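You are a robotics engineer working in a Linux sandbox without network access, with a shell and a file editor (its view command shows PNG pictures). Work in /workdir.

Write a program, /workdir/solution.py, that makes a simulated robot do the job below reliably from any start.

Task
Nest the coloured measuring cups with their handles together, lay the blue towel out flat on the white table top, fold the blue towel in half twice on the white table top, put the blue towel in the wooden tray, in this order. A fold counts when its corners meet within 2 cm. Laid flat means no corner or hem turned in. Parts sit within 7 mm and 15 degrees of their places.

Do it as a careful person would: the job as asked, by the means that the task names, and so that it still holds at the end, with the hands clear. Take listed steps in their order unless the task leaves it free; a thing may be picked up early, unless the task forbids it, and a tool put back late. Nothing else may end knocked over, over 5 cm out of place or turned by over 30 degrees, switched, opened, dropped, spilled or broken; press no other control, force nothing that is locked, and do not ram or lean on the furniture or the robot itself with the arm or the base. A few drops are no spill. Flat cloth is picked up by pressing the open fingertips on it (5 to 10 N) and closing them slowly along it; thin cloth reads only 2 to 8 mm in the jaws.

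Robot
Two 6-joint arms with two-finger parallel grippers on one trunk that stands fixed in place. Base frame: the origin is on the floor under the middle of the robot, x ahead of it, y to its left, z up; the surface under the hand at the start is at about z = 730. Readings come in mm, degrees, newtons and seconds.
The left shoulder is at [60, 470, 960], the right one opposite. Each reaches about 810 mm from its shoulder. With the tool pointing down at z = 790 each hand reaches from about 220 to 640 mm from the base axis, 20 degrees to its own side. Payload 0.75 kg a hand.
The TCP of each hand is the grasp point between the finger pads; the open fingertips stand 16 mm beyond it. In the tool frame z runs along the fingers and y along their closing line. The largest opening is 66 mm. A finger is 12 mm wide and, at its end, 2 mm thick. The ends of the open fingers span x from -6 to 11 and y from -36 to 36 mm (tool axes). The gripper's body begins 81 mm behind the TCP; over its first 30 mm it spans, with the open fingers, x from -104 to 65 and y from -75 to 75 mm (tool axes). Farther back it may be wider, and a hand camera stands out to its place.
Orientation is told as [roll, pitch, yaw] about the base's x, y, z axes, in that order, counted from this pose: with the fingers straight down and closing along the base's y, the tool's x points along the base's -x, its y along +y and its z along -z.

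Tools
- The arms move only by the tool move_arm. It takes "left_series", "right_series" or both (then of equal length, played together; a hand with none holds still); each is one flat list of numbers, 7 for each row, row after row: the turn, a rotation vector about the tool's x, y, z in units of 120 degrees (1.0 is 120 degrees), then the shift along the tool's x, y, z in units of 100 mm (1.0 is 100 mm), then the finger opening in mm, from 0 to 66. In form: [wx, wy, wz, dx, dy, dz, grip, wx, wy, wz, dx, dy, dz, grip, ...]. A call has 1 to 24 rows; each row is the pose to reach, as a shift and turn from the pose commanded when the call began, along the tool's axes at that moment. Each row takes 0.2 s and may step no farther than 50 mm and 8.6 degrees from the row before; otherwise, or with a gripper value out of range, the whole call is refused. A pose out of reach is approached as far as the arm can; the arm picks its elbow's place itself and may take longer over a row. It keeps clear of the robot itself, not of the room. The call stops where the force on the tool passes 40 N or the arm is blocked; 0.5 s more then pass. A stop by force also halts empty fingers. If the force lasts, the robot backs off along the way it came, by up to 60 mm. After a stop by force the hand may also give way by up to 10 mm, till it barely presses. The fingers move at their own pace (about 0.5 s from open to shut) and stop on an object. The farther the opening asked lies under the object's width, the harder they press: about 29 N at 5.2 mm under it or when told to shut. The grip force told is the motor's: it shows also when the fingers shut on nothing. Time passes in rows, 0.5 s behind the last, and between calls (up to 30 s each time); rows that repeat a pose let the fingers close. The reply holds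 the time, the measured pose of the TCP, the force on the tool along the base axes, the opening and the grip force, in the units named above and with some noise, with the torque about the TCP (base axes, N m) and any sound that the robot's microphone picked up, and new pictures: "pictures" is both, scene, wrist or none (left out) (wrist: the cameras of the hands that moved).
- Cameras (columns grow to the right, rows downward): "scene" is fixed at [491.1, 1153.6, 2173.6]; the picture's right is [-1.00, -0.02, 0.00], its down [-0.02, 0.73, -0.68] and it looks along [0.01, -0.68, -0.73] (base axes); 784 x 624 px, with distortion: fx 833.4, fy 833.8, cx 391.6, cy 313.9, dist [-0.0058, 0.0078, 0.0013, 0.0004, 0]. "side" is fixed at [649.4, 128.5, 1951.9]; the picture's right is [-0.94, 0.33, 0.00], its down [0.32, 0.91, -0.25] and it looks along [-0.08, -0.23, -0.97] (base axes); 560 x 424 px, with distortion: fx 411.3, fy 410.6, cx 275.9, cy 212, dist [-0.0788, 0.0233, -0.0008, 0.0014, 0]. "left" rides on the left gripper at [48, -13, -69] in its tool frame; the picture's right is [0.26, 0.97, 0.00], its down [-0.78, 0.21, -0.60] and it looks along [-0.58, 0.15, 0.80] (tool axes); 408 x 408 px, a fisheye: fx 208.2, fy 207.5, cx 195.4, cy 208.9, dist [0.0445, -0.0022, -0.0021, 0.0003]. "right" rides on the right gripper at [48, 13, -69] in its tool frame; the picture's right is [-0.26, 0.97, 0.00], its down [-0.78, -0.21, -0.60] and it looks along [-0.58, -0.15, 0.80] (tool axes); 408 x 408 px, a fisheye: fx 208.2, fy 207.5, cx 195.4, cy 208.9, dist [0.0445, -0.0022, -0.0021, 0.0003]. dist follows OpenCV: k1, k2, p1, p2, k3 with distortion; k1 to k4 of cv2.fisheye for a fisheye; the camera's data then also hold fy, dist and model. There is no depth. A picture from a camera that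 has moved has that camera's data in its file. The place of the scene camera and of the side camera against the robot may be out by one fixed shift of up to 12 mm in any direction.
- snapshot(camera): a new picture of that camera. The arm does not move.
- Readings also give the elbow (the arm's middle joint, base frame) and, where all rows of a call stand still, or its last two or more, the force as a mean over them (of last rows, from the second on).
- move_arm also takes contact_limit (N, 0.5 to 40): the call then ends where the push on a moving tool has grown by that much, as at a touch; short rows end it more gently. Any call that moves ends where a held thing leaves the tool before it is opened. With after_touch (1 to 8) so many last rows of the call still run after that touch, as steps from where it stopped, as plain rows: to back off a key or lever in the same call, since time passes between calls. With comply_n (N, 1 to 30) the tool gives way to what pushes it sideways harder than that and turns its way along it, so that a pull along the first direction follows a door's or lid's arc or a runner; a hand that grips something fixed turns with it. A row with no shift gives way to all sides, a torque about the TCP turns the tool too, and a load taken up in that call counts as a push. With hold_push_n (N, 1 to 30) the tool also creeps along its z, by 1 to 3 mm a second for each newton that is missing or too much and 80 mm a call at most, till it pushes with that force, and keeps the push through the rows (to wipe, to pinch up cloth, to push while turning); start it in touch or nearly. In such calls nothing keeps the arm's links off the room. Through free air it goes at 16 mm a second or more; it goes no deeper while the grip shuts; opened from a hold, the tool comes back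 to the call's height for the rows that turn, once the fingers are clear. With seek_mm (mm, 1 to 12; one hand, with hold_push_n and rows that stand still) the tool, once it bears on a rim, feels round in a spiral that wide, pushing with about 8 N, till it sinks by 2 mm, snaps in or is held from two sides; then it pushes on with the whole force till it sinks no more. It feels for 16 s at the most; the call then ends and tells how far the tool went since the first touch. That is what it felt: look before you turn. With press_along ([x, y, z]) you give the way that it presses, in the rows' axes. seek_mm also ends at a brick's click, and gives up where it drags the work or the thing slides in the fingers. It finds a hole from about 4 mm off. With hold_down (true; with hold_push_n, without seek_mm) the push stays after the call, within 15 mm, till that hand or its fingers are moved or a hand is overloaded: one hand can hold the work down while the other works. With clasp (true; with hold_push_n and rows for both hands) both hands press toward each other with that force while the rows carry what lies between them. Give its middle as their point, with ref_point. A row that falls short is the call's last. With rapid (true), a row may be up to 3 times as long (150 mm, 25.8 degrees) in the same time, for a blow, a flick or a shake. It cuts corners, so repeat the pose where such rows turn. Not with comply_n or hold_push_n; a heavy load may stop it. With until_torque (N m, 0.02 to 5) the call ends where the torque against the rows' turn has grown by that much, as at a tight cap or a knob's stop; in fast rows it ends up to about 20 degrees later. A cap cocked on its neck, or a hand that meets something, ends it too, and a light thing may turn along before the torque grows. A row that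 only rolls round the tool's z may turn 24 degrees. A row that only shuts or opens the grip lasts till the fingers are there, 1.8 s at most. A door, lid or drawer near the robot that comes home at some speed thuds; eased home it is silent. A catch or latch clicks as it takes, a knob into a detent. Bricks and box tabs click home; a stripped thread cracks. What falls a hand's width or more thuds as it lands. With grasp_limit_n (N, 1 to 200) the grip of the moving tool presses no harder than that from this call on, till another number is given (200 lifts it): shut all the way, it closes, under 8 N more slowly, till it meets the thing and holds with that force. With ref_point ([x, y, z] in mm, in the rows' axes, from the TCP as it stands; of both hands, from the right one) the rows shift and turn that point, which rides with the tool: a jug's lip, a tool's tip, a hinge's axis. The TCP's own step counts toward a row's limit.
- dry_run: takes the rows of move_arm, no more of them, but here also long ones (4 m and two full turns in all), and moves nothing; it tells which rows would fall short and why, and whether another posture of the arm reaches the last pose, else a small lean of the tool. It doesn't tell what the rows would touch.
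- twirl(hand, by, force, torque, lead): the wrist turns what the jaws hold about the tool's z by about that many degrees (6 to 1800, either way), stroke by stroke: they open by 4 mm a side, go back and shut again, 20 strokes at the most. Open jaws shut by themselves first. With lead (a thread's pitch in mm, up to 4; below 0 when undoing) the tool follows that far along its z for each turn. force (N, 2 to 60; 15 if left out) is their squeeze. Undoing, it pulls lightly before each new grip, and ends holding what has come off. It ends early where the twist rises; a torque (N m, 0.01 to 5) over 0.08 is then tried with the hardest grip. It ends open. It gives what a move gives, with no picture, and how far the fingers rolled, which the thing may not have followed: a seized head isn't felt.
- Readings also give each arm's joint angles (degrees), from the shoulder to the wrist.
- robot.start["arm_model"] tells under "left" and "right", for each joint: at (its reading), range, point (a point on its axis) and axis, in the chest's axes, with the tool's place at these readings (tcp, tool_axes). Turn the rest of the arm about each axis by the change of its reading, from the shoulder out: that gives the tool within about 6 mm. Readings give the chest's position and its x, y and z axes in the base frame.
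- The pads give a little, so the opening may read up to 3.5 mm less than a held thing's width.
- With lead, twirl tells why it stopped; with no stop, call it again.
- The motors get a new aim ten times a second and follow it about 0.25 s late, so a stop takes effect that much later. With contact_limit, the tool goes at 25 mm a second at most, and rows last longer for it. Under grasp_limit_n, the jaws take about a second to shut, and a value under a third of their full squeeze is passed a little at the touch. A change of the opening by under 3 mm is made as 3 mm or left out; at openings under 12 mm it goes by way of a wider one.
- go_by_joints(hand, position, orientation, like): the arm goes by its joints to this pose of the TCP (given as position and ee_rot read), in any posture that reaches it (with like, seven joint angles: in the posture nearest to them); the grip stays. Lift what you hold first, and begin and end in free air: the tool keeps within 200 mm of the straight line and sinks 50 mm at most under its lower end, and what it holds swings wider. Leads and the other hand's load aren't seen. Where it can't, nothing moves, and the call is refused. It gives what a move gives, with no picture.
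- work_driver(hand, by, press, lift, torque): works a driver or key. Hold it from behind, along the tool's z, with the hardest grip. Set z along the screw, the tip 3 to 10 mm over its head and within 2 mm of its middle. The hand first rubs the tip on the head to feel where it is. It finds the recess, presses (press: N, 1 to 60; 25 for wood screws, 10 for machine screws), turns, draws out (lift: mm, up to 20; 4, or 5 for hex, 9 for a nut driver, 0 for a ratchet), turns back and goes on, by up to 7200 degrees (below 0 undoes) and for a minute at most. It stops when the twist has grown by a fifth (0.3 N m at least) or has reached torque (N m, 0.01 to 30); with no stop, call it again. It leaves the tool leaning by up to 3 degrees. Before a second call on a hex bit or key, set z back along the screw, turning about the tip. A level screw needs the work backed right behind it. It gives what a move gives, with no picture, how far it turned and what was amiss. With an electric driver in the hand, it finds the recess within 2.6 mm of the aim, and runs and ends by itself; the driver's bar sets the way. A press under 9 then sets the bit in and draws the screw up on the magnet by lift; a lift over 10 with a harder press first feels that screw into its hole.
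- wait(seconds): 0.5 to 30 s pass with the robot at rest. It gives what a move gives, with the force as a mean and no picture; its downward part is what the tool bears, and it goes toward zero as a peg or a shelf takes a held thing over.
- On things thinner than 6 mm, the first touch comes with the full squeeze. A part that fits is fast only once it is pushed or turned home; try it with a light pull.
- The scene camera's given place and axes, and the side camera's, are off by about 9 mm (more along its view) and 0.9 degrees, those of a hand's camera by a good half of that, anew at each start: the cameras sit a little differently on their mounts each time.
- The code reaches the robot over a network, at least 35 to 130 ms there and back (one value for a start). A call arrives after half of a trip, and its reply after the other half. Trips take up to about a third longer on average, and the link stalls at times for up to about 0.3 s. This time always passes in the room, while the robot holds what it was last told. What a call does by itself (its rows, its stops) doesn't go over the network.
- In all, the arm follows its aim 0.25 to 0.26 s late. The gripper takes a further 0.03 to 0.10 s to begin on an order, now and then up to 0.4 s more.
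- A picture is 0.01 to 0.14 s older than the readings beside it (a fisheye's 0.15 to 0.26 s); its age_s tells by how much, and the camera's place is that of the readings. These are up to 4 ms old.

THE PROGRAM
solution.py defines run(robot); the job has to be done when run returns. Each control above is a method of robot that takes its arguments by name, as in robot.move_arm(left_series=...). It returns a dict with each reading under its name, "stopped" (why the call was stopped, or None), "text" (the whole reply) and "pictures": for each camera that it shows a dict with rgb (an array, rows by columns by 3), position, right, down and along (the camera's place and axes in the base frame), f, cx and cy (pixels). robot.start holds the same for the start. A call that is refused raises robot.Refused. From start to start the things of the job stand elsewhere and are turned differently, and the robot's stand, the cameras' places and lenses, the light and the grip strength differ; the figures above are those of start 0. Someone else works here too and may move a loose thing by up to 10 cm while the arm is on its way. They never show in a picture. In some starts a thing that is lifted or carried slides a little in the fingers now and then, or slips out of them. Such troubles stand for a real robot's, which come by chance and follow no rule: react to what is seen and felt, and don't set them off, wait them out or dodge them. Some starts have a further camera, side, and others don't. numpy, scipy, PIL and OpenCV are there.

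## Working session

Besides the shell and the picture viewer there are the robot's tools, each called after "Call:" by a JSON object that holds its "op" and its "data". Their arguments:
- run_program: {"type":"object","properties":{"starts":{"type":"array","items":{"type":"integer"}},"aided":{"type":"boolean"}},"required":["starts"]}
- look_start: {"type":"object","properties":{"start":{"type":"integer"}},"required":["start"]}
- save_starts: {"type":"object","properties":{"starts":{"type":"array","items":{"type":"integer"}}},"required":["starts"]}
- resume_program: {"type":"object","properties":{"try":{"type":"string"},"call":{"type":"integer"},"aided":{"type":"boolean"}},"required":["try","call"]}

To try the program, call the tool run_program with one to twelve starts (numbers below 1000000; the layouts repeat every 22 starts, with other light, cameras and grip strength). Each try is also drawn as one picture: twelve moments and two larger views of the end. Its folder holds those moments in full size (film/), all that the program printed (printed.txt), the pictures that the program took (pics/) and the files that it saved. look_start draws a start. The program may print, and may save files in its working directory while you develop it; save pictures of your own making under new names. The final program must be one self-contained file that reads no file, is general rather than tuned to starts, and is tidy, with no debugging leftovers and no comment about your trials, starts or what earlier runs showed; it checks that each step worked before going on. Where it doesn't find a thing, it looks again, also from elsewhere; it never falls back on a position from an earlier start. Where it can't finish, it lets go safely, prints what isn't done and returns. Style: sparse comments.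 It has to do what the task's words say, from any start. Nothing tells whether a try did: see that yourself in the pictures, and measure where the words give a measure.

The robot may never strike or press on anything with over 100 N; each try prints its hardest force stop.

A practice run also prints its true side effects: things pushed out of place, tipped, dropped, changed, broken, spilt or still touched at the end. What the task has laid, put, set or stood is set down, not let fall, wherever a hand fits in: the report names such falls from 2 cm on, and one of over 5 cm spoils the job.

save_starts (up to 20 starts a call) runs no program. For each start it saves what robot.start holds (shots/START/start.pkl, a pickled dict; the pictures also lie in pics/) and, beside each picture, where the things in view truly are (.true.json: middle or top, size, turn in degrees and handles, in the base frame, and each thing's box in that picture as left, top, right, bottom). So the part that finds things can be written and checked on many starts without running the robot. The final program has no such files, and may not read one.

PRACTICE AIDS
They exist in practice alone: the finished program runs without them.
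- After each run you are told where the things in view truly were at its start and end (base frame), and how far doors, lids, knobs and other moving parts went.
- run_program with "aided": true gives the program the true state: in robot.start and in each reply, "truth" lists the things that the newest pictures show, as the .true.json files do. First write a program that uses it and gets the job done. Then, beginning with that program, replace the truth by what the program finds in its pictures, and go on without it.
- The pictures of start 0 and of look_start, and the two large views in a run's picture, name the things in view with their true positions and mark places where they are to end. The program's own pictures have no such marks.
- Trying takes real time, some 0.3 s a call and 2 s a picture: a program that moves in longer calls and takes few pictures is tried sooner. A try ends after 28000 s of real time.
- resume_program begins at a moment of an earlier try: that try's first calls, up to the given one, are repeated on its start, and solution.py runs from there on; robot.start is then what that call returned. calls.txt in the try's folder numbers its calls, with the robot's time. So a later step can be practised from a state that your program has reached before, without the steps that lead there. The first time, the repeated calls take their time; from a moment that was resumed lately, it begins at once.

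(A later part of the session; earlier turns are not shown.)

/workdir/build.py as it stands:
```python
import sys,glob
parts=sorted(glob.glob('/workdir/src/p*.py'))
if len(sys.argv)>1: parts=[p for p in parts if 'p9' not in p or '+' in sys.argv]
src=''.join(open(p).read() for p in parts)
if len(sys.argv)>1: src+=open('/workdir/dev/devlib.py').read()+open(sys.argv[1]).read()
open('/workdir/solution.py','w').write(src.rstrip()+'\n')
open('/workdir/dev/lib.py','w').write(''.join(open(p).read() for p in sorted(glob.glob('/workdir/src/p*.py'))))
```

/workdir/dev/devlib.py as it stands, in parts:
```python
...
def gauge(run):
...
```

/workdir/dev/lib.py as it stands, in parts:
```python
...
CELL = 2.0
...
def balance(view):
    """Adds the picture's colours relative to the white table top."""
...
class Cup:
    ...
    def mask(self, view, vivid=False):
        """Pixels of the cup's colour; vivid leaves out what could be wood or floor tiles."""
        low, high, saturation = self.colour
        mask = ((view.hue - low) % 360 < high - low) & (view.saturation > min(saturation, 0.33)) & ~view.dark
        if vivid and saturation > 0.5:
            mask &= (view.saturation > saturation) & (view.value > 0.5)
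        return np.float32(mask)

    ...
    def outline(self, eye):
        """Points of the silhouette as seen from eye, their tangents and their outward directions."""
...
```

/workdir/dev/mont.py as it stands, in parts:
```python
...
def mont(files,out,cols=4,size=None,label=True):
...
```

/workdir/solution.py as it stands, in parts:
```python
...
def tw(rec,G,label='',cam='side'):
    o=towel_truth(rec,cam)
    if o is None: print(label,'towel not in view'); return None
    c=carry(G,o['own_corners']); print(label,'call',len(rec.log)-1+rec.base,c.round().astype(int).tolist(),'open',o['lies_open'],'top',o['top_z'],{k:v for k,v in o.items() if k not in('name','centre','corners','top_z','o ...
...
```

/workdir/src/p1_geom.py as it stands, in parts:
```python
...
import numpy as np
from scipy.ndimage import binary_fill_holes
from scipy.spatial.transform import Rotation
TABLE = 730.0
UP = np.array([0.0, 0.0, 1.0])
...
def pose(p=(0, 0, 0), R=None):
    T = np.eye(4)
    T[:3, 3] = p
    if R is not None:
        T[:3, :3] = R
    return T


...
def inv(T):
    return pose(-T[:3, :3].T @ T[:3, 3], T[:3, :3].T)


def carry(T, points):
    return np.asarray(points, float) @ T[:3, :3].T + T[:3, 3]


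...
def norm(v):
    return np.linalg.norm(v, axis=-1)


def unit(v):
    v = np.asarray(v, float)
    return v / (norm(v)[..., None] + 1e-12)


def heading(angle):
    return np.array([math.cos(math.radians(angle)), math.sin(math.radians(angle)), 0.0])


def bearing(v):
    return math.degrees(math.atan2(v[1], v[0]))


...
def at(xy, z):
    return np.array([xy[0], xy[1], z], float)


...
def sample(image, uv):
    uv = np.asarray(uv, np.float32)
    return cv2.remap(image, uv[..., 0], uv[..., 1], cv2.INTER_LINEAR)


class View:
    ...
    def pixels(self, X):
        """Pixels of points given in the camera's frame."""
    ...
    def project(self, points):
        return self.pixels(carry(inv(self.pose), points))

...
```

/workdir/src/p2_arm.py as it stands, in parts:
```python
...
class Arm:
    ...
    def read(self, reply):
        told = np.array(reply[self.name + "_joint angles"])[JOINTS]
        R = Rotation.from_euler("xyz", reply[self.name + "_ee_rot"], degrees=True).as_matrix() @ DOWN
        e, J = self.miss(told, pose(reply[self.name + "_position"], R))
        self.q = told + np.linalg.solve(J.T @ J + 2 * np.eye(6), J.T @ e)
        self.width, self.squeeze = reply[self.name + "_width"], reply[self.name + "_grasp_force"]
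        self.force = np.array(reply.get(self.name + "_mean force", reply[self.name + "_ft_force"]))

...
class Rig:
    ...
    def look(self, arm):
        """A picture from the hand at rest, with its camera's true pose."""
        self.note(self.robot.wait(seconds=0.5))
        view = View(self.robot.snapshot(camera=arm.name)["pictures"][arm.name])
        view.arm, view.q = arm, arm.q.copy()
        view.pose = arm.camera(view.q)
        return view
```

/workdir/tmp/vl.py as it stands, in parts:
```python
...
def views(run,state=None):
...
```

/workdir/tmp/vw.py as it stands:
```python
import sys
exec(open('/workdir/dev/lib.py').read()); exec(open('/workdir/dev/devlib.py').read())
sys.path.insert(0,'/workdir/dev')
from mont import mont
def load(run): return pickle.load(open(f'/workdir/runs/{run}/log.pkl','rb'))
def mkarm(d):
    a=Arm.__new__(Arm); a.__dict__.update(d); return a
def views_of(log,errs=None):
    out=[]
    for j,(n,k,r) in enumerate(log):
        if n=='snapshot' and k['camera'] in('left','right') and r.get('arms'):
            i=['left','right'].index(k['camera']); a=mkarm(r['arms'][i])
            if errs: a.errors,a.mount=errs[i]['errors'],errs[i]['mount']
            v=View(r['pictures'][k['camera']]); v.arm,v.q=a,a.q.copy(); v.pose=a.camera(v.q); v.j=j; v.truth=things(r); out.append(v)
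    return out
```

View /workdir/tmp/m.png

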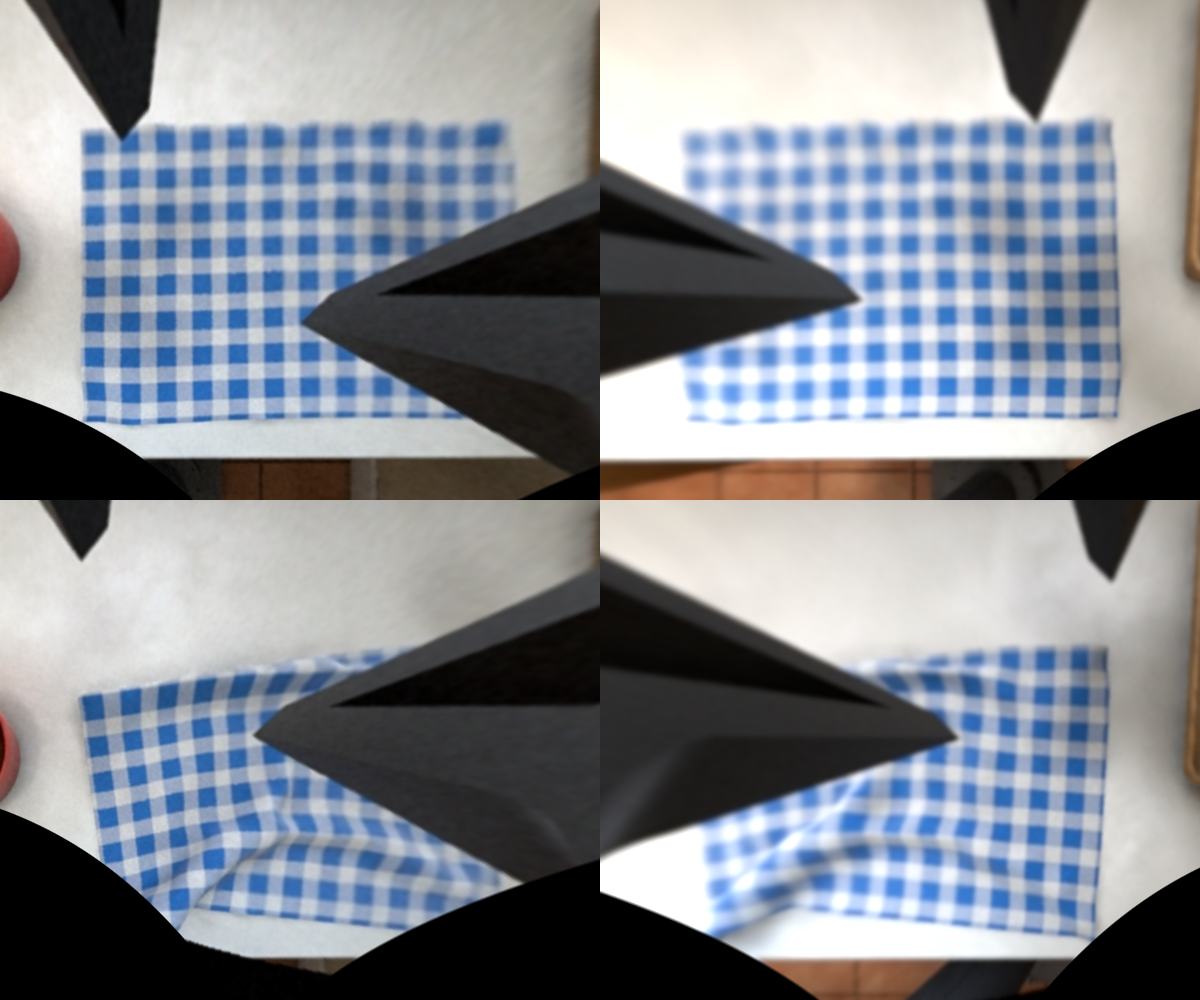

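```bash
cd /workdir; cut -c1-250 runs/025_start0/printed.txt; cat > src/p5_cloth.py <<'E'


# ---------------------------------------------------------------- seeing the towel and the tray

LENGTH, WIDTH = 430.0, 292.0
MAP = np.stack(np.meshgrid(np.arange(130, 800, CELL), np.arange(-740, 360, CELL), [TABLE]), -1)[:, :, 0]


def disc(radius):
    return cv2.getStructuringElement(cv2.MORPH_ELLIPSE, (2 * round(radius / CELL) + 1,) * 2)


def on_map(image, points):
    return sample(image, (np.asarray(points)[..., :2] - MAP[0, 0, :2]) / CELL)


def finger_points(opening, side):
    """Points on the edges of one finger, in the tool's frame."""
    s = np.linspace(0, 1, 12)[:, None, None]
    tip = np.array([[-6, 0, 15], [11, 0, 15], [-6, 3, 15], [11, 3, 15]])
    root = np.array([[-22, 0, -62], [22, 0, -62], [-22, 44, -62], [22, 44, -62]])
    return (tip + s * (root - tip) + [0, opening / 2, 0]).reshape(-1, 3) * [1, side, 1]


def unblocked(view):
    """From 0 on the fingers, the lens's rim and other dark things to 1 well clear of them."""
    free = np.uint8(~cv2.morphologyEx(np.uint8(view.dark), cv2.MORPH_OPEN, np.ones((5, 5))).astype(bool))
    for side in (-1, 1):
        uv = view.pixels(carry(inv(view.arm.mount), finger_points(view.opening, side)))
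        cv2.fillConvexPoly(free, cv2.convexHull(np.int32(uv)), 0)
    free[[0, -1]] = free[:, [0, -1]] = 0
    return ((cv2.distanceTransform(free, cv2.DIST_L2, 3) - 5) / 12).clip(0, 1)


def blueness(view):
    r, g, b = cv2.split(view.image)
    return np.minimum(b - r, 3.5 * np.minimum(g - r, b - g)) / (b + r + 0.1)


def woodness(view):
    return np.float32((view.hue > 14) & (view.hue < 48) & (view.saturation > 0.27))


def mosaic(views, measure, level):
    """Lays a measure of the pictures out on MAP, favouring near views. Also tells which cells were seen."""
    points = MAP + UP * (level - TABLE)
    total = weight = 0
    for view in views:
        uv = view.project(points)
        share = sample(unblocked(view), uv) * np.float32(300 / norm(points - view.pose[:3, 3])) ** 8
        total, weight = total + share * sample(measure(view), uv), weight + share
    return total / (weight + 1e-9), weight > 1e-4


def largest_patch(mask):
    count, labels, stats, _ = cv2.connectedComponentsWithStats(np.uint8(mask))
    if count < 2:
        return np.zeros(mask.shape, np.uint8)
    return np.uint8(binary_fill_holes(labels == 1 + stats[1:, cv2.CC_STAT_AREA].argmax()))


def outline_of(mask):
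    """The mask's edge as points CELL apart, anticlockwise from above."""
    contour = max(cv2.findContours(mask, cv2.RETR_EXTERNAL, cv2.CHAIN_APPROX_NONE)[0], key=len)[::-1, 0]
    points = MAP[contour[:, 1], contour[:, 0]]
    points = (points + np.roll(points, 1, 0) + np.roll(points, -1, 0)) / 3
    run = np.r_[0, norm(np.diff(points, axis=0)).cumsum()]
    return np.stack([np.interp(np.arange(0, run[-1], CELL), run, p) for p in points.T], 1)


def line_through(points):
    """A point and a direction, running from the first of the points to the last."""
    dx, dy, x, y = cv2.fitLine(np.float32(points[:, :2]), cv2.DIST_HUBER, 2, 0.01, 0.01)[:, 0]
    along = np.array([dx, dy, 0.0])
    return np.array([x, y, TABLE]), along * (1 if along @ (points[-1] - points[0]) > 0 else -1)


def crossing(first, second):
    (p, u), (q, v) = first, second
    return p + u * np.cross(q - p, v)[2] / (np.cross(u, v)[2] + 1e-9)


class Corner:
    """A place where the outline turns; blunt is how much of its apex is missing."""

    def __init__(self, points):
        middle = len(points) // 2
        before, after = line_through(points[:middle - 5]), line_through(points[middle + 6:])
        self.angle = 180 - (bearing(after[1]) - bearing(before[1]) + 90) % 360 + 90
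        self.inward = bearing(after[1]) + self.angle / 2
        self.apex = crossing(before, after) if self.angle > 20 else points[middle]
        self.blunt = norm(points - self.apex).min()
        self.tip = self.apex + heading(self.inward) * max(0, self.blunt - 5)
        self.square = abs(self.angle - 90) < 16 and self.blunt < 8


class Chart:
    """The towel as seen from above."""

    def __init__(self, views, level=TABLE + 1):
        self.shade, seen = mosaic(views, blueness, level)
        strongest = cv2.dilate(self.shade, disc(7))
        blue = (self.shade > 0.07) & (self.shade > 0.4 * strongest) & (cv2.dilate(strongest, disc(20)) > 0.22)
        self.mask = largest_patch(cv2.morphologyEx(np.uint8(blue), cv2.MORPH_CLOSE, disc(24)))
        self.area = self.mask.sum() * CELL**2
        self.found = self.area > 2500
        self.corners, self.whole = [], False
        if not self.found:
            return
        self.middle = MAP[self.mask > 0].mean(0)
        self.outline = points = outline_of(self.mask)
        unseen = on_map(cv2.dilate(np.uint8(~seen), disc(12)), points[None])[0] > 0
        self.whole = not unseen.any()
        back, on = unit(points - np.roll(points, 20, 0)), unit(np.roll(points, -20, 0) - points)
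        turning = np.degrees(np.arctan2(np.cross(back, on)[:, 2], (back * on).sum(1)))
        for k in np.flatnonzero((turning > 42) & (turning == maximum_filter1d(turning, 41, mode="wrap"))):
            near = np.arange(k - 28, k + 29) % len(points)
            if not unseen[near[15:-15]].any():
                self.corners.append(Corner(points[near]))

    def hem(self, start, end):
        """From 0 to 1, how well the checks to the left of this line run along it."""
        along = unit(end - start)
        s, t = np.meshgrid(np.arange(30, norm(end - start) - 30, CELL), np.arange(8, 62, CELL))
        points = start + s[..., None] * along + t[..., None] * np.cross(UP, along)
        strip, cloth = on_map(self.shade, points), on_map(self.mask, points)
        size = 27, 27
        level = cv2.blur(strip, size)
        stripes = sum(cv2.blur((cv2.blur(strip, way) - level) ** 2, size) for way in ((27, 1), (1, 27)))
        return float((cloth * stripes / (cv2.blur((strip - level) ** 2, size) + 1e-4)).mean())

    def rectangle(self):
        """The four corners of straight lines fitted to the outline, and how far the outline strays from these."""
        box = np.array([at(p, TABLE) for p in cv2.boxPoints(cv2.minAreaRect(np.float32(self.outline[:, :2])))])
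        box = box if np.cross(box[1] - box[0], box[2] - box[1])[2] > 0 else box[::-1]
        points = self.outline
        for _ in range(2):
            ways = unit(np.roll(box, -1, 0) - box)
            depths = np.cross(ways, points[:, None] - box)[..., 2]
            sides = [points[depths.argmin(1) == k] for k in range(4)]
            if min(map(len, sides)) < 10:
                return box, math.inf
            lines = [line_through(side[(side @ way).argsort()]) for side, way in zip(sides, ways)]
            box = np.array([crossing(lines[k - 1], lines[k]) for k in range(4)])
        return box, float(np.abs(depths.min(1)).max())
E
sed -i 's/from scipy.ndimage import binary_fill_holes/from scipy.ndimage import binary_fill_holes, maximum_filter1d/' src/p1_geom.py
sed -i 's/view.arm, view.q = arm, arm.q.copy()/view.arm, view.q, view.opening = arm, arm.q.copy(), arm.width/' src/p2_arm.py
sed -i 's/v.j=j;/v.j=j; v.opening=a.width;/' tmp/vw.py
cat >> tmp/vw.py <<'E'
def draw(ch,views,truth=None,xr=(760,170),yr=(260,-440),level=TABLE+1,extra=()):
    im=np.stack([mosaic(views,lambda v:np.ascontiguousarray(v.image[...,c]),level)[0] for c in (2,1,0)],-1)
    xs=np.arange(xr[0],xr[1],-1.); ys=np.arange(yr[0],yr[1],-1.)
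    P=np.stack([*np.meshgrid(xs,ys,indexing='ij'),np.zeros((len(xs),len(ys)))],-1)
    im=np.ascontiguousarray(np.uint8((on_map(np.float32(im),P)*190).clip(0,255)))
    px=lambda p:(int(round(yr[0]-p[1])),int(round(xr[0]-p[0])))
    if ch.found:
        cv2.polylines(im,[np.array([px(p) for p in ch.outline])],True,(0,160,0),1)
        for c in ch.corners:
            cv2.line(im,px(c.tip),px(c.tip+40*heading(c.inward)),(0,0,255) if c.square else (0,200,255),2); cv2.putText(im,f'{c.angle:.0f}/{c.blunt:.0f}',px(c.tip),0,0.55,(0,0,0),2)
    if truth is not None:
        for i,p in enumerate(truth): cv2.circle(im,px(p),4,(255,0,255),1); cv2.putText(im,str(i),px(p+[14,14,0]),0,0.6,(255,0,255),2)
    for p in extra: cv2.circle(im,px(p),5,(0,255,255),-1)
    return im
def tcorn(v,G):
    for o in v.truth:
        if 'towel' in o['name']: return carry(G,o['own_corners'])
E
cat > tmp/r2.py <<'E'
exec(open('/workdir/tmp/vw.py').read())
G=gauge('010_start0'); ims=[]
sets=[views_of(load('025_start0'))[-2:],views_of(load('023_start0'))[-2:],views_of(load('022_start0'))[-2:],views_of(load('024_start0'))[-2:],views_of(load('036_start0'))[:2],views_of(load('036_start0'))[-2:]]
for vs in sets:
    t0=time.time(); vs=[balance(v) for v in vs]; ch=Chart(vs); t=tcorn(vs[-1],G)
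    box,stray=ch.rectangle(); print(round(time.time()-t0,2),ch.area/LENGTH/WIDTH,ch.whole,norm(box-np.roll(box,1,0)),stray,[round(ch.hem(box[k-1],box[k]),2) for k in range(4)])
    print('   ',[(box[norm(box-p).argmin()]-p)[:2].round().tolist() for p in t])
    ims.append(draw(ch,vs,t))
mont(ims,'/workdir/tmp/m.png',3,520)
v=sets[0]; o=[]
for x in v:
    im=x.rgb[...,::-1].copy(); im[...,2]=np.maximum(im[...,2],np.uint8(120*(1-unblocked(x)))); o.append(im)
mont(o,'/workdir/tmp/z.png',2)
E
python3 build.py dev/e17.py; python3 tmp/r2.py
```

```text
c call 410 [[541, 119, 731], [555, -306, 731], [258, -284, 731], [311, 146, 732]] open 0.91 top 750.0 
    left [332.7 119.8 732.9] w 49.9 g 0.0 f [-0.1 -1.3  4.1]; right [ 287.9 -260.1  734.2] w 49.9 g 0.1 f [-2.5 -3.1  2.8];
    left [344.1 102.8 732.6] w 3.1 g 5.8 f [-6.1  7.  11.6]; right [ 302.8 -248.2  733.3] w 3.4 g 4.7 f [-6.6 -4.6 13.3];
    left [346.5  99.3 802.1] w 2.9 g 4.4 f [-0.9  0.  -3.2]; right [ 304.9 -249.6  801.7] w 3.1 g 3.0 f [ 0.3 -0.6 -4.4];
354.06685055304257
curtain call 416 [[651, 91, 808], [690, -285, 789], [634, -287, 1028], [636, 95, 1030]] open 0.2 top 1061.0 
    left [ 659.9   75.9 1044.5] w 2.9 g 4.8 f [-9.5  5.2 -2.1]; right [ 660.3 -279.1 1044.4] w 3.1 g 3.4 f [-9.6 -2.9 -4.1];
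down call 420 [[571, 130, 731], [575, -305, 731], [292, -284, 740], [301, 93, 755]] open 0.9 top 755.0 
   sides [435, 283, 377, 273] diag 498 484
    left [321.5  76.7 734.7] w 2.9 g 4.7 f [1.4 0.  1.7]; right [ 323.4 -275.6  736.5] w 2.9 g 3.1 f [1.3 0.4 3.4];
    left [305.6  95.  732.8] w 54.6 g 0.1 f [ 5.1 -5.8  0.3]; right [ 306.5 -292.7  733.5] w 54.6 g 0.1 f [5.7 4.4 2.9];
released call 427 [[570, 119, 731], [577, -309, 731], [284, -315, 734], [279, 116, 731]] open 1.0 top 738.0 
   sides [428, 293, 431, 291] diag 519 519
wall 85 pics 11 sim 28
0.09 0.9935966868429437 True [286.9 432.9 287.8 425.8] 5.458051626648374 [0.93, 0.91, 0.94, 0.95]
    [[-4.0, -5.0], [-2.0, -3.0], [3.0, -5.0], [0.0, -3.0]]
0.08 0.8246575342465754 False [215.3 382.5 293.3 430.3] 19.438021234802374 [0.9, 0.79, 0.92, 0.76]
    [[33.0, 4.0], [7.0, -4.0], [6.0, -1.0], [37.0, 7.0]]
0.08 0.4850270786874801 False [ 294.8  410.6 6680.9 6156.4] 12.06989250170821 [0.88, 0.49, 0.02, 0.0]
    [[15.0, -0.0], [-3.0, -8.0], [-87.0, 139.0], [29.0, 9.0]]
0.07 0.9119146224912392 False [428.6 286.7 423.6 247.2] 13.706826727452029 [0.92, 0.93, 0.86, 0.93]
    [[19.0, -5.0], [-6.0, -3.0], [5.0, -2.0], [3.0, -7.0]]
0.08 0.4925135393437401 True [285.8 212.2 290.9 210.2] 3.6897933905529854 [0.94, 0.93, 0.95, 0.89]
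    [[-4.0, 5.0], [1.0, 4.0], [2.0, 0.0], [-2.0, 2.0]]
0.08 0.24982478496336413 True [150.5 210.1 141.5 212.5] 3.683409014775293 [0.94, 0.92, 0.94, 0.9]
    [[7.0, 10.0], [5.0, 3.0], [2.0, 1.0], [3.0, 5.0]]
```

View /workdir/tmp/m.png

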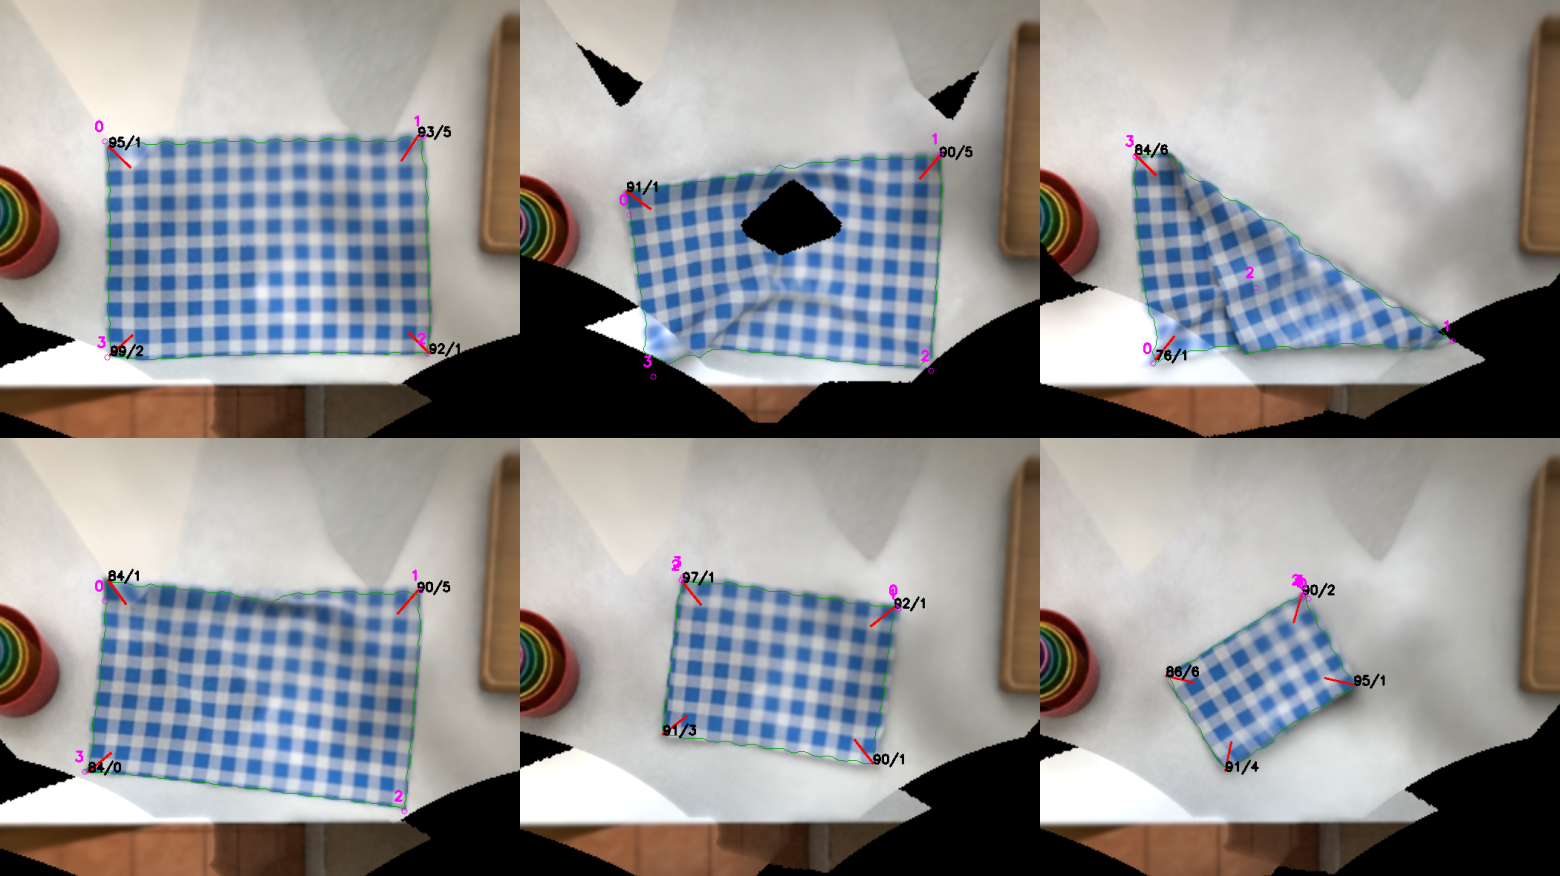

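View /workdir/tmp/z.png

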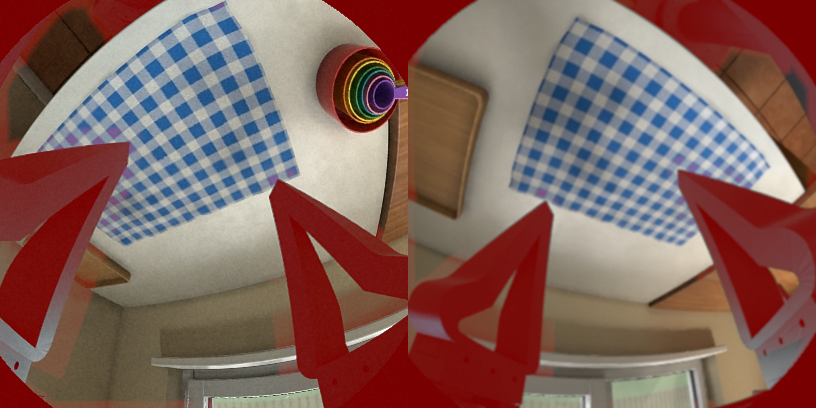

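```bash
cd /workdir; for r in 039 040 041 042 043; do echo "== $r"; awk '/^def run/{f=1} f' runs/${r}_start0/solution.py | grep -E "scoop_pose|depth=" | cut -c1-260; cut -c1-170 runs/${r}_start0/printed.txt | head -14; done; python3 - <<'E'
import json,glob
for s in range(22):
    o={}
    for f in glob.glob(f'/workdir/shots/{s}/pics/*.true.json'):
        t=json.load(open(f)); t=t['things'] if isinstance(t,dict) else t
        for x in t: o[x['name']]=x
    tr=[x for n,x in o.items() if 'tray' in n][0]; tw=[x for n,x in o.items() if 'towel' in n][0]
    print(s,tr['centre'],tr['size'],tr['yaw'],'towel',tw['centre'],tw['top_z'],[n for n in o if 'measure' not in n and 'tray' not in n and 'towel' not in n])
E
```

```text
== 039
def scoop_pose(pin,d,yaw,w,stack=4.5,top=20):
        pin=E+54*d; P={R:scoop_pose(pin,d,-60,66)}
        stroke(rig,R,[shifted(scoop_pose(pin,d,-60,max(w,6)),UP*2) for w in ws],ws,4); report(rig); shots(rig,'right'); e=tw(rec,G,'shut'); print('   moved',(e-c).round().tolist())
c call 460 [[544, -101, 731], [546, -94, 732], [549, -92, 733], [548, -96, 737]] open 0.27 top 747.0 
    left [297.  332.3 986.1] err [-0.8  1.   0.6] w 65.8 g 0.1 f [ 2.1 -1.7 -0.7]; right [415.9 -48.1 733.6] err [-0.6 -0.4  0.6] w 3.1 g 22.9 f [-3.6 -3.7  6.2];
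shut call 469 [[549, -103, 731], [552, -97, 732], [555, -96, 733], [550, -99, 737]] open 0.23 top 770.0 
   moved [[5.0, -2.0, 0.0], [6.0, -3.0, 0.0], [6.0, -4.0, 0.0], [2.0, -3.0, 0.0]]
    left [296.8 332.5 986.2] err [-1.   1.2  0.7] w 65.8 g 0.0 f [ 3.6 -1.7 -1.6]; right [408.8 -53.1 778.1] err [-1.4 -1.8 -4. ] w 3.1 g 22.7 f [ 5.7  6.3 -3.5];
up call 474 [[534, -105, 731], [537, -98, 732], [541, -97, 733], [531, -107, 737]] open 0.21 top 814.0 
   meet 0-3 [ 3.  2. -6.] 1-2 [-4. -1. -1.] 0-1 [-3. -7. -1.] 3-2 [-10. -10.   4.]
before call 479 [[623, -298, 731], [620, -291, 732], [623, -289, 733], [620, -309, 734]] open 0.13 top 867.0 
   meet 0-3 [ 3. 11. -3.] 1-2 [-3. -2. -1.] 0-1 [ 3. -7. -1.] 3-2 [ -3. -20.   1.]
over call 484 [[633, -374, 750], [639, -376, 761], [646, -375, 761], [650, -403, 762]] open 0.17 top 865.0 
   meet 0-3 [-17.  29. -12.] 1-2 [-7. -1.  0.] 0-1 [ -6.   2. -11.] 3-2 [  4. -28.   1.]
    left [296.4 333.1 986.8] err [-1.4  1.8  1.2] w 65.8 g 0.0 f [ 0.8 -1.4 -1.4]; right [ 551.4 -521.   745.8] err [0.7 0.1 2.8] w 3.1 g 23.1 f [ 1.8 -0.9  2.9];
down call 489 [[623, -396, 750], [627, -398, 746], [629, -397, 748], [646, -423, 742]] open 0.21 top 784.0 
   meet 0-3 [-23.  27.   8.] 1-2 [-2. -1. -2.] 0-1 [-4.  2.  4.] 3-2 [ 17. -26.  -6.]
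== 040
def scoop_pose(pin,d,yaw,w,stack=4.5,top=20,lean=0):
        pin=O+50*d; P={R:scoop_pose(pin,d,75,66,lean=28)}
        stroke(rig,R,[shifted(scoop_pose(pin,d,75,max(w,6),top=12,lean=28),UP*2) for w in ws],ws,4); report(rig); shots(rig,'right'); e=tw(rec,G,'shut'); print('   moved',(e-c).round().tolist())
c call 460 [[544, -101, 731], [546, -94, 732], [549, -92, 733], [548, -96, 737]] open 0.27 top 747.0 
    left [296.7 332.6 986.2] err [-1.1  1.3  0.7] w 65.8 g 0.1 f [ 1.7 -1.1 -1. ]; right [503.7 -85.2 738.1] err [ 1.6 -1.4  2.7] w 4.4 g 9.5 f [6.3 3.  0.5];
shut call 469 [[503, -91, 737], [505, -84, 736], [506, -84, 744], [506, -90, 749]] open 0.25 top 764.0 
   moved [[-41.0, 10.0, 6.0], [-41.0, 10.0, 4.0], [-43.0, 8.0, 11.0], [-42.0, 6.0, 12.0]]
    left [296.5 332.8 986.5] err [-1.3  1.5  1. ] w 65.8 g 0.0 f [ 1.6 -0.9 -0.5]; right [431.1 -95.6 978.4] err [ 0.1 -0.7 -1.6] w 4.4 g 10.4 f [-0.5  0.6 -4.2];
up call 474 [[430, -101, 982], [432, -95, 978], [433, -92, 986], [432, -95, 994]] open 0.11 top 1008.0 
   meet 0-3 [ -2.  -6. -12.] 1-2 [-1. -3. -8.] 0-1 [-2. -6.  4.] 3-2 [-1. -3.  8.]
over call 479 [[661, -418, 1000], [667, -422, 997], [666, -426, 1005], [664, -427, 1013]] open 0.12 top 1026.0 
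   meet 0-3 [ -3.   9. -13.] 1-2 [ 1.  4. -8.] 0-1 [-6.  4.  3.] 3-2 [-2. -1.  8.]
    left [296.2 333.2 987. ] err [-1.6  1.9  1.5] w 65.8 g 0.1 f [ 2.4 -1.  -0.4]; right [ 485.  -543.6  751.7] err [ 1.8 -0.7  2.9] w 3.9 g 27.1 f [2.2 1.  4.7];
down call 485 [[478, -536, 752], [484, -539, 748], [484, -546, 755], [482, -549, 762]] open 0.24 top 777.0 
   meet 0-3 [ -4.  13. -10.] 1-2 [-0.  7. -7.] 0-1 [-6.  3.  4.] 3-2 [-2. -3.  7.]
released call 491 [[469, -548, 746], [478, -551, 740], [466, -569, 748], [463, -568, 748]] open 0.25 top 761.0 
   meet 0-3 [ 6. 20. -2.] 1-2 [12. 18. -8.] 0-1 [-9.  3.  6.] 3-2 [-3.  1.  0.]
== 041
def scoop_pose(pin,d,yaw,w,stack=4.5,top=20,lean=0):
        pin=O+45*d; P={R:scoop_pose(pin,d,-100,66,lean=-8)}
        stroke(rig,R,[shifted(scoop_pose(pin,d,-100,max(w,6),top=18,lean=-8),UP*2) for w in ws],ws,4); report(rig); shots(rig,'right'); e=tw(rec,G,'shut'); print('   moved',(e-c).round().tolist())
c call 460 [[544, -101, 731], [546, -94, 732], [549, -92, 733], [548, -96, 737]] open 0.27 top 747.0 
    left [297.2 333.  986.2] err [-0.6  1.8  0.7] w 65.8 g 0.1 f [ 3.2 -2.3  0.2]; right [360.6  10.8 734.6] err [-0.9  1.2  0.9] w 3.1 g 29.2 f [-4.8 -5.4  7.3];
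shut call 469 [[542, -100, 731], [544, -93, 732], [547, -91, 733], [546, -94, 737]] open 0.24 top 756.0 
   moved [[-2.0, 1.0, 0.0], [-2.0, 1.0, 0.0], [-2.0, 1.0, 0.0], [-2.0, 2.0, 0.0]]
    left [296.7 333.4 986.4] err [-1.   2.1  0.9] w 65.8 g 0.1 f [ 1.8 -0.7 -1.8]; right [446.  -29.2 978.5] err [ 0.6  1.2 -1.6] w 3.1 g 28.5 f [ 3.   3.3 -1.6];
up call 474 [[426, -56, 758], [445, -48, 753], [489, -18, 770], [489, -34, 769]] open 0.1 top 994.0 
   meet 0-3 [-63. -22. -11.] 1-2 [-44. -30. -17.] 0-1 [-19.  -8.   5.] 3-2 [  0. -16.  -1.]
over call 479 [[676, -493, 799], [681, -473, 788], [699, -419, 795], [705, -434, 801]] open 0.1 top 1025.0 
   meet 0-3 [-29. -59.  -2.] 1-2 [-18. -54.  -7.] 0-1 [ -5. -20.  11.] 3-2 [  6. -15.   6.]
    left [296.4 333.7 987.4] err [-1.4  2.4  1.9] w 65.8 g 0.1 f [ 1.3 -0.9 -0.4]; right [ 476.  -549.1  751.6] err [ 1.3 -0.8  2.8] w 3.1 g 29.5 f [1.1 0.5 3.5];
down call 485 [[659, -495, 737], [671, -464, 737], [635, -419, 741], [645, -433, 744]] open 0.22 top 786.0 
   meet 0-3 [ 14. -62.  -7.] 1-2 [ 36. -45.  -4.] 0-1 [-12. -31.   0.] 3-2 [ 10. -14.   3.]
released call 491 [[659, -495, 737], [671, -464, 737], [635, -419, 737], [645, -432, 742]] open 0.23 top 787.0 
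   meet 0-3 [ 14. -63.  -5.] 1-2 [ 36. -45.   0.] 0-1 [-12. -31.   0.] 3-2 [ 10. -13.   5.]
== 042
def scoop_pose(pin,d,yaw,w,stack=4.5,top=20,lean=0):
            P={R:scoop_pose(pin,d,75,w0,lean=lean)}
            stroke(rig,R,[shifted(scoop_pose(pin,d,75,max(w,6),top=12,lean=lean),UP*2) for w in ws],ws,4); print('   w',R.width,R.squeeze)
                T=scoop_pose(pin,d,75,6,top=12,lean=lean); rig.move(R,*[shifted(T,UP*h) for h in (30,16,8,4,2)]); ws=np.arange(10,w0+8,5)
                stroke(rig,R,[shifted(scoop_pose(pin,d,75,w,top=12,lean=lean),UP*2) for w in ws],ws,2); rise(rig,[R])
                T=scoop_pose(pin,d,75,6,stack=6,top=32,lean=lean); rig.move(R,*[shifted(T,UP*h) for h in (30,16,8,5)]); ws=np.arange(10,w0+8,5)
                stroke(rig,R,[shifted(scoop_pose(pin,d,75,w,stack=w,top=32,lean=lean),UP*4) for w in ws],ws,0); rise(rig,[R])
c call 460 [[544, -101, 731], [546, -94, 732], [549, -92, 733], [548, -96, 737]] open 0.27 top 747.0 
===== 40 rev 10
   w 3.9 28.9
up call 469 [[489, -204, 820], [491, -197, 819], [491, -194, 821], [493, -198, 833]] open 0.21 top 834.0 
released call 475 [[594, -245, 731], [595, -234, 731], [593, -238, 735], [538, -207, 748]] open 0.26 top 761.0 
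   spread 70
===== 34 rev 70
   w 3.6 18.0
up call 482 [[526, -229, 798], [529, -220, 797], [532, -223, 815], [513, -199, 789]] open 0.22 top 826.0 
released call 488 [[642, -259, 734], [630, -241, 732], [645, -252, 737], [575, -224, 740]] open 0.27 top 760.0 
   spread 76
===== 34 roll 76
   w 3.9 4.7
up call 495 [[627, -262, 734], [573, -223, 779], [575, -232, 786], [477, -198, 738]] open 0.26 top 815.0 
== 043
def scoop_pose(pin,d,yaw,w,stack=4.5,top=20,lean=0):
        depth=36; w0=55; pin=O+depth*d; P={R:scoop_pose(pin,d,75,w0,lean=28)}
        stroke(rig,R,[shifted(scoop_pose(pin,d,75,max(w,6),top=12,lean=28),UP*2) for w in ws],ws,4); report(rig); shots(rig,'right'); e=tw(rec,G,'shut')
        pin=at(S-240*n,TABLE+6); d=heading(40); T0=scoop_pose(pin,d,-50,6,top=12); rig.move(R,shifted(T0,UP*8),shifted(T0,UP*4),shifted(T0,UP*2)); report(rig); tw(rec,G,'down'); shots(rig,'right')
        ws=np.arange(11,47,5.); stroke(rig,R,[shifted(scoop_pose(pin,d,-50,w,top=12),UP*2) for w in ws],ws,2); report(rig); shots(rig,'right'); tw(rec,G,'open'); rise(rig,[R])
c call 460 [[544, -101, 731], [546, -94, 732], [549, -92, 733], [548, -96, 737]] open 0.27 top 747.0 
    left [296.8 333.2 986.6] err [-0.9  1.9  1. ] w 65.8 g 0.0 f [ 2.7 -1.8 -0.8]; right [517.5 -88.9 739.1] err [ 1.8 -1.5  3.7] w 3.9 g 4.7 f [6.9 3.4 0.7];
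shut call 467 [[537, -103, 733], [518, -91, 741], [519, -90, 751], [520, -89, 760]] open 0.26 top 760.0 
over call 470 [[584, -445, 783], [668, -418, 1013], [670, -424, 1023], [671, -428, 1031]] open 0.13 top 1031.0 
    left [296.4 333.6 987.4] err [-1.4  2.3  1.9] w 65.8 g 0.1 f [ 0.9 -0.7 -0.9]; right [ 474.1 -550.9  743.5] err [4.1 0.8 4.9] w 4.4 g 5.1 f [-6.9  2.9  6.7];
down call 474 [[551, -405, 737], [471, -547, 747], [476, -554, 754], [480, -558, 761]] open 0.24 top 794.0 
    left [296.4 333.7 987.6] err [-1.4  2.5  2.1] w 65.8 g 0.0 f [ 1.   0.2 -1.1]; right [ 457.8 -564.5  742.6] err [3.1 0.1 2.3] w 45.5 g 0.0 f [-1.   1.1 -1.8];
open call 480 [[550, -406, 737], [462, -553, 739], [461, -562, 744], [459, -565, 750]] open 0.25 top 793.0 
released call 485 [[550, -406, 737], [462, -553, 739], [461, -562, 744], [459, -564, 750]] open 0.25 top 793.0 
183
wall 153 pics 12 sim 43Traceback (most recent call last):
  File "<stdin>", line 8, in <module>
KeyError: 'centre'
```

```bash
cd /workdir; cat runs/010_start0/printed.txt | cut -c1-150; cat runs/010_start1/printed.txt | cut -c1-150;  python3 - <<'E'
import json,glob
for s in range(22):
    o={}
    for f in glob.glob(f'/workdir/shots/{s}/pics/*.true.json'):
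        t=json.load(open(f)); t=t['things'] if isinstance(t,dict) else t
        for x in t: o[x['name']]=x
    if s==0: print({n:x for n,x in o.items() if 'measure' not in n}); print([x for n,x in o.items() if 'measure' in n][:2])
    print(s,[{k:v for k,v in x.items() if k in('top','centre','yaw')} for n,x in o.items() if 'tray' in n])
E
```

```text
calls 40
red left 30 100 True [-1.8  1.4 -1.1] to [440. 240.]
  held 20 [ 3.9 -1.1 -1.9] [ -4.8  -0.2 -10.6] 1.6
  placed True [ 1.5 -1.4  1. ] -9.0
orange right 43 145 False [0. 0. 0.] to [478.  98.]
  held 60 [ 2.8  0.5 -5.1] [ 2.7 -0.1  3. ] 2.6
  placed True [1.7 0.7 1. ] -0.2
orange left 0 5 True [2.6 2.7 1.1] to [441.5 238.5]
  held 38 [ 1.8 -0.1 -0.4] [-2.2 -0.4 -1.8] 1.6
  outer (True, True) [1.5 1.1 1. ] 81
  in [-0.9 -0.4  0.9] [ 0.7 -1.1  2.4]
  down [-1.2 -0.1  0.4] [1.1 0.3 2. ]
  placed True [-1.4 -0.4  1.2] 4.6
yellow left 0 5 True [ 0.3 -1.1  1.9] to [441.7 239.2]
  held 43 [1.9 0.1 1.5] [-1.2 -0.2 -2.3] 1.8
  outer (False, True) [ 0.2 -0.4 -0.8] 85
  in [ 0.2 -0.1  0.4] [ 0.5 -0.7  2. ]
  down [-0.2  0.1  0.5] [ 0.8 -1.   2.2]
  placed True [ 0.6 -0.   1.8] 2.7
green left 0 5 True [-0.1  0.9  0.6] to [442.4 238.8]
  held 42 [ 0.4  1.9 -0.8] [-0.9 -1.8 -3.4] 2.1
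  outer (False, True) [ 1.8 -0.4 -2.5] 84
  in [ 0.   0.7 -0.3] [ 1.1 -2.   2.4]
  down [-0.2  1.4  0.1] [1.7 0.  1.6]
  placed True [0.4 4.1 2.8] -0.2
teal left 0 5 True [-1.8  0.1  0.3] to [444.6 242.5]
  held 26 [-0.6  0.3  0.5] [ 0.6 -0.5  4.5] 2.1
  outer (False, True) [-0.9 -0.7 -1.8] 80
  in [ 1.3 -1.3  0.9] [ 0.7 -0.1  3. ]
  down [ 0.9 -1.2  1. ] [ 1.5 -0.7  2. ]
  placed True [0.6 2.7 0.9] 1.8
pink right 22 100 True [-0.7 -0.1  0.1] to [366.  84.]
  held 40 [ 2.1 -0.9  1.9] [4.6 1.3 2.5] 2.6
  placed True [0.  0.7 1.1] 6.1
pink left 0 5 True [ 1.7  1.2 -0.3] to [444.2 244.5]
  held 21 [-1.9  0.6  1.5] [3.1 0.4 1.6] 2.3
  outer (False, True) [-0.6  0.  -0.3] 82
  in [-0.5  0.2  1.2] [ 1.5 -0.2  3.3]
  down [-0.4  0.   1.6] [ 0.8 -1.2  2.7]
  placed True [-0.8  3.6 -1. ] -1.2
purple left 12 10 True [ 0.3  1.8 -0.4] to [442.8 248.1]
  held 45 [ 3.   1.9 -2.6] [-0.8  0.2 -1.5] 2.9
  outer (False, True) [0.5 0.4 0.1] 80
  in [-0.4  1.  -0.5] [ 1.1 -1.7  3.4]
  down [-0.5  0.5 -0.3] [ 1.3 -1.   1.5]
  placed True [ 0.5  0.2 -0. ] -0.6
0 [448.1 237.3  81.  730.  777.    0. ]
1 [445.8 238.1  85.  734.  780.    0. ]
2 [446.5 240.2  82.  738.  783.    0. ]
3 [447.2 242.5  79.  742.  787.    0. ]
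4 [447.2 245.5  79.  746.  790.    0. ]
5 [448.2 245.5  79.  750.  793.    0. ]
6 [447.1 247.3  81.  754.  796.    0. ]
calls 40
teal left 0 175 True [-1.2 -0.1  0.7] to [436. 182.]
  held 26 [ 0.1 -1.1  2.5] [ 2.4 -2.5 -0.9] 2.2
  placed True [ 0.1 -1.3 -1. ] 6.2
red left 0 10 True [0.2 0.9 1.3] to [460. 290.]
  held 27 [ 1.6 -0.8 -2.9] [ 0.4  0.  -0.2] 1.6
  placed True [0.2 0.7 2.2] 2.4
orange right 30 70 True [-1.5 -0.8  1.5] to [310.  56.]
  held 57 [ 3.4  1.1 -0.9] [ 0.3 -0.1  1.7] 2.2
  placed False [0. 0. 0.] 0.0
orange left 0 5 True [1.3 3.1 2.6] to [460.2 290.7]
  held 50 [ 1.7 -0.8 -2.1] [ 0.3 -0.1 -5.1] 1.6
  outer (True, True) [-0.6 -1.6 -0.2] 3
  in [ 0.9 -0.3  0.7] [ 0.9 -1.3  2.2]
  down [0.9 1.1 0.7] [ 0.8 -0.2  0.8]
  placed False [0. 0. 0.] 0.0
yellow left 0 20 True [-0.4 -0.5  2.1] to [459.6 289.1]
  held 50 [2.2 1.9 1.2] [-1.1  0.4  2.9] 2.2
  outer (False, False) [0. 0. 0.] 3
  in [-0.7  0.3  1.1] [ 0.8 -0.5  1.8]
  down [-1.1  0.7  2. ] [ 1.2 -1.1  2.2]
  placed True [-1.7  1.2  0.4] 0.1
green left 0 5 True [ 0.7 -0.2 -0.4] to [457.9 290.3]
  held 36 [ 1.  -0.2 -2.9] [-0.1 -0.3  0.2] 2.2
  outer (False, True) [-1.4 -0.1 -2.5] 4
  in [-0.7 -0.6  1. ] [ 0.8 -0.3  1.8]
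  down [-0.9 -0.6  0.9] [ 1.1 -1.   2.4]
  placed True [-1.6  6.3  3.1] -2.9
teal left 0 5 True [-0.8  1.5  1.9] to [454.9 296.5]
  held 39 [-0.4 -0.5  1.2] [ 0.3 -2.7 -2.6] 2.2
  outer (False, True) [ 0.3 -0.5 -0.2] 0
  in [0.  0.6 0.4] [ 1.5 -0.2  2.6]
  down [0.9 1.  1.3] [ 1.3 -0.7  2.8]
  placed True [1.3 1.5 1.2] 0.7
pink left 0 20 True [-0.9  0.8  1.8] to [456.5 297.4]
  held 37 [ 1.   0.8 -1.6] [ 0.6 -0.5  0.4] 2.2
  outer (False, True) [-0.9 -2.  -2.3] 5
  in [ 0.  -0.7  0.6] [0.7 0.1 2.8]
  down [-1.  -1.   0.2] [ 0.3 -0.6  2.6]
  placed True [ 0.7 -1.4  1.4] -1.5
purple left 0 25 True [-0.1  0.4  0.6] to [456.4 294. ]
  held 31 [ 0.1 -0.6 -0.1] [ 1.8 -1.2  8.6] 2.8
  outer (False, True) [-0.  -1.1 -0.6] 2
  in [-0.3 -0.7 -0.2] [1.3 0.  2.2]
  down [-0.1 -1.5 -0.1] [ 0.5 -0.4  2.5]
  placed True [ 0.6 -3.5  0.5] -0.5
0 [460.  289.1   2.  730.  777.    0. ]
1 [456.  294.6   1.  734.  780.    0. ]
2 [455.  296.6   1.  738.  783.    0. ]
3 [455. 294.   0. 742. 787.   0.]
4 [456.  293.7   3.  746.  790.    0. ]
5 [456.  292.1   2.  750.  793.    0. ]
6 [457.  289.1   2.  754.  796.    0. ]
{'blue towel': {'name': 'blue towel', 'centre': [505.0, -223.0, 758.0], 'corners': [[477.0, -349.0, 731.0], [528.0, -333.0, 731.0], [562.0, -145.0, 766.0], [470.0, -89.0, 731.0]], 'top_z': 810.0, 'own_corners': [[544.0, -225.0, 731.0], [477.0, -349.0, 731.0], [553.0, -265.0, 731.0], [487.0, -93.0, 731.0]], 'lies_open': 0.18, 'box': [-29, 133, 47, 166]}, 'white table top': {'name': 'white table top', 'top': [595.0, -190.0, 730.0], 'size': [980.0, 680.0], 'yaw': 90.0}, 'wooden tray': {'name': 'wooden tray', 'top': [555.0, -499.0, 736.0], 'size': [213.0, 273.0], 'yaw': -93.0}}
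[{'name': 'plastic measure', 'centre': [337.0, -41.0, 751.0], 'size': [89.0, 39.0, 42.0], 'yaw': 172.0, 'tilt': 0, 'foot_top_z': [730.0, 772.0], 'box': [68, 49, 115, 121]}]
0 [{'top': [555.0, -499.0, 736.0], 'yaw': -93.0}]
1 [{'top': [493.0, -441.0, 736.0], 'yaw': -82.0}]
2 [{'top': [526.0, -454.0, 736.0], 'yaw': -91.0}]
3 [{'centre': [548.0, -504.0, 745.0], 'yaw': -93.0}]
4 [{'centre': [455.0, -455.0, 745.0], 'yaw': -79.0}]
5 [{'centre': [451.0, -533.0, 745.0], 'yaw': -91.0}]
6 [{'top': [414.0, -475.0, 736.0], 'yaw': -94.0}]
7 [{'centre': [398.0, -456.0, 745.0], 'yaw': -89.0}]
8 [{'centre': [395.0, -451.0, 745.0], 'yaw': -78.0}]
9 [{'centre': [371.0, -488.0, 745.0], 'yaw': -98.0}]
10 [{'centre': [468.0, -540.0, 745.0], 'yaw': -96.0}]
11 [{'top': [431.0, -449.0, 736.0], 'yaw': -79.0}]
12 [{'centre': [384.0, -441.0, 745.0], 'yaw': -86.0}]
13 [{'centre': [458.0, -545.0, 745.0], 'yaw': -89.0}]
14 [{'centre': [370.0, -454.0, 745.0], 'yaw': -85.0}]
15 [{'centre': [492.0, -443.0, 745.0], 'yaw': -87.0}]
16 [{'centre': [471.0, -551.0, 745.0], 'yaw': -87.0}]
17 [{'top': [541.0, -501.0, 736.0], 'yaw': -80.0}]
18 [{'centre': [447.0, -543.0, 745.0], 'yaw': -96.0}]
19 [{'centre': [369.0, -524.0, 745.0], 'yaw': -96.0}]
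20 [{'centre': [490.0, -520.0, 745.0], 'yaw': -85.0}]
21 [{'centre': [395.0, -474.0, 745.0], 'yaw': -75.0}]
```

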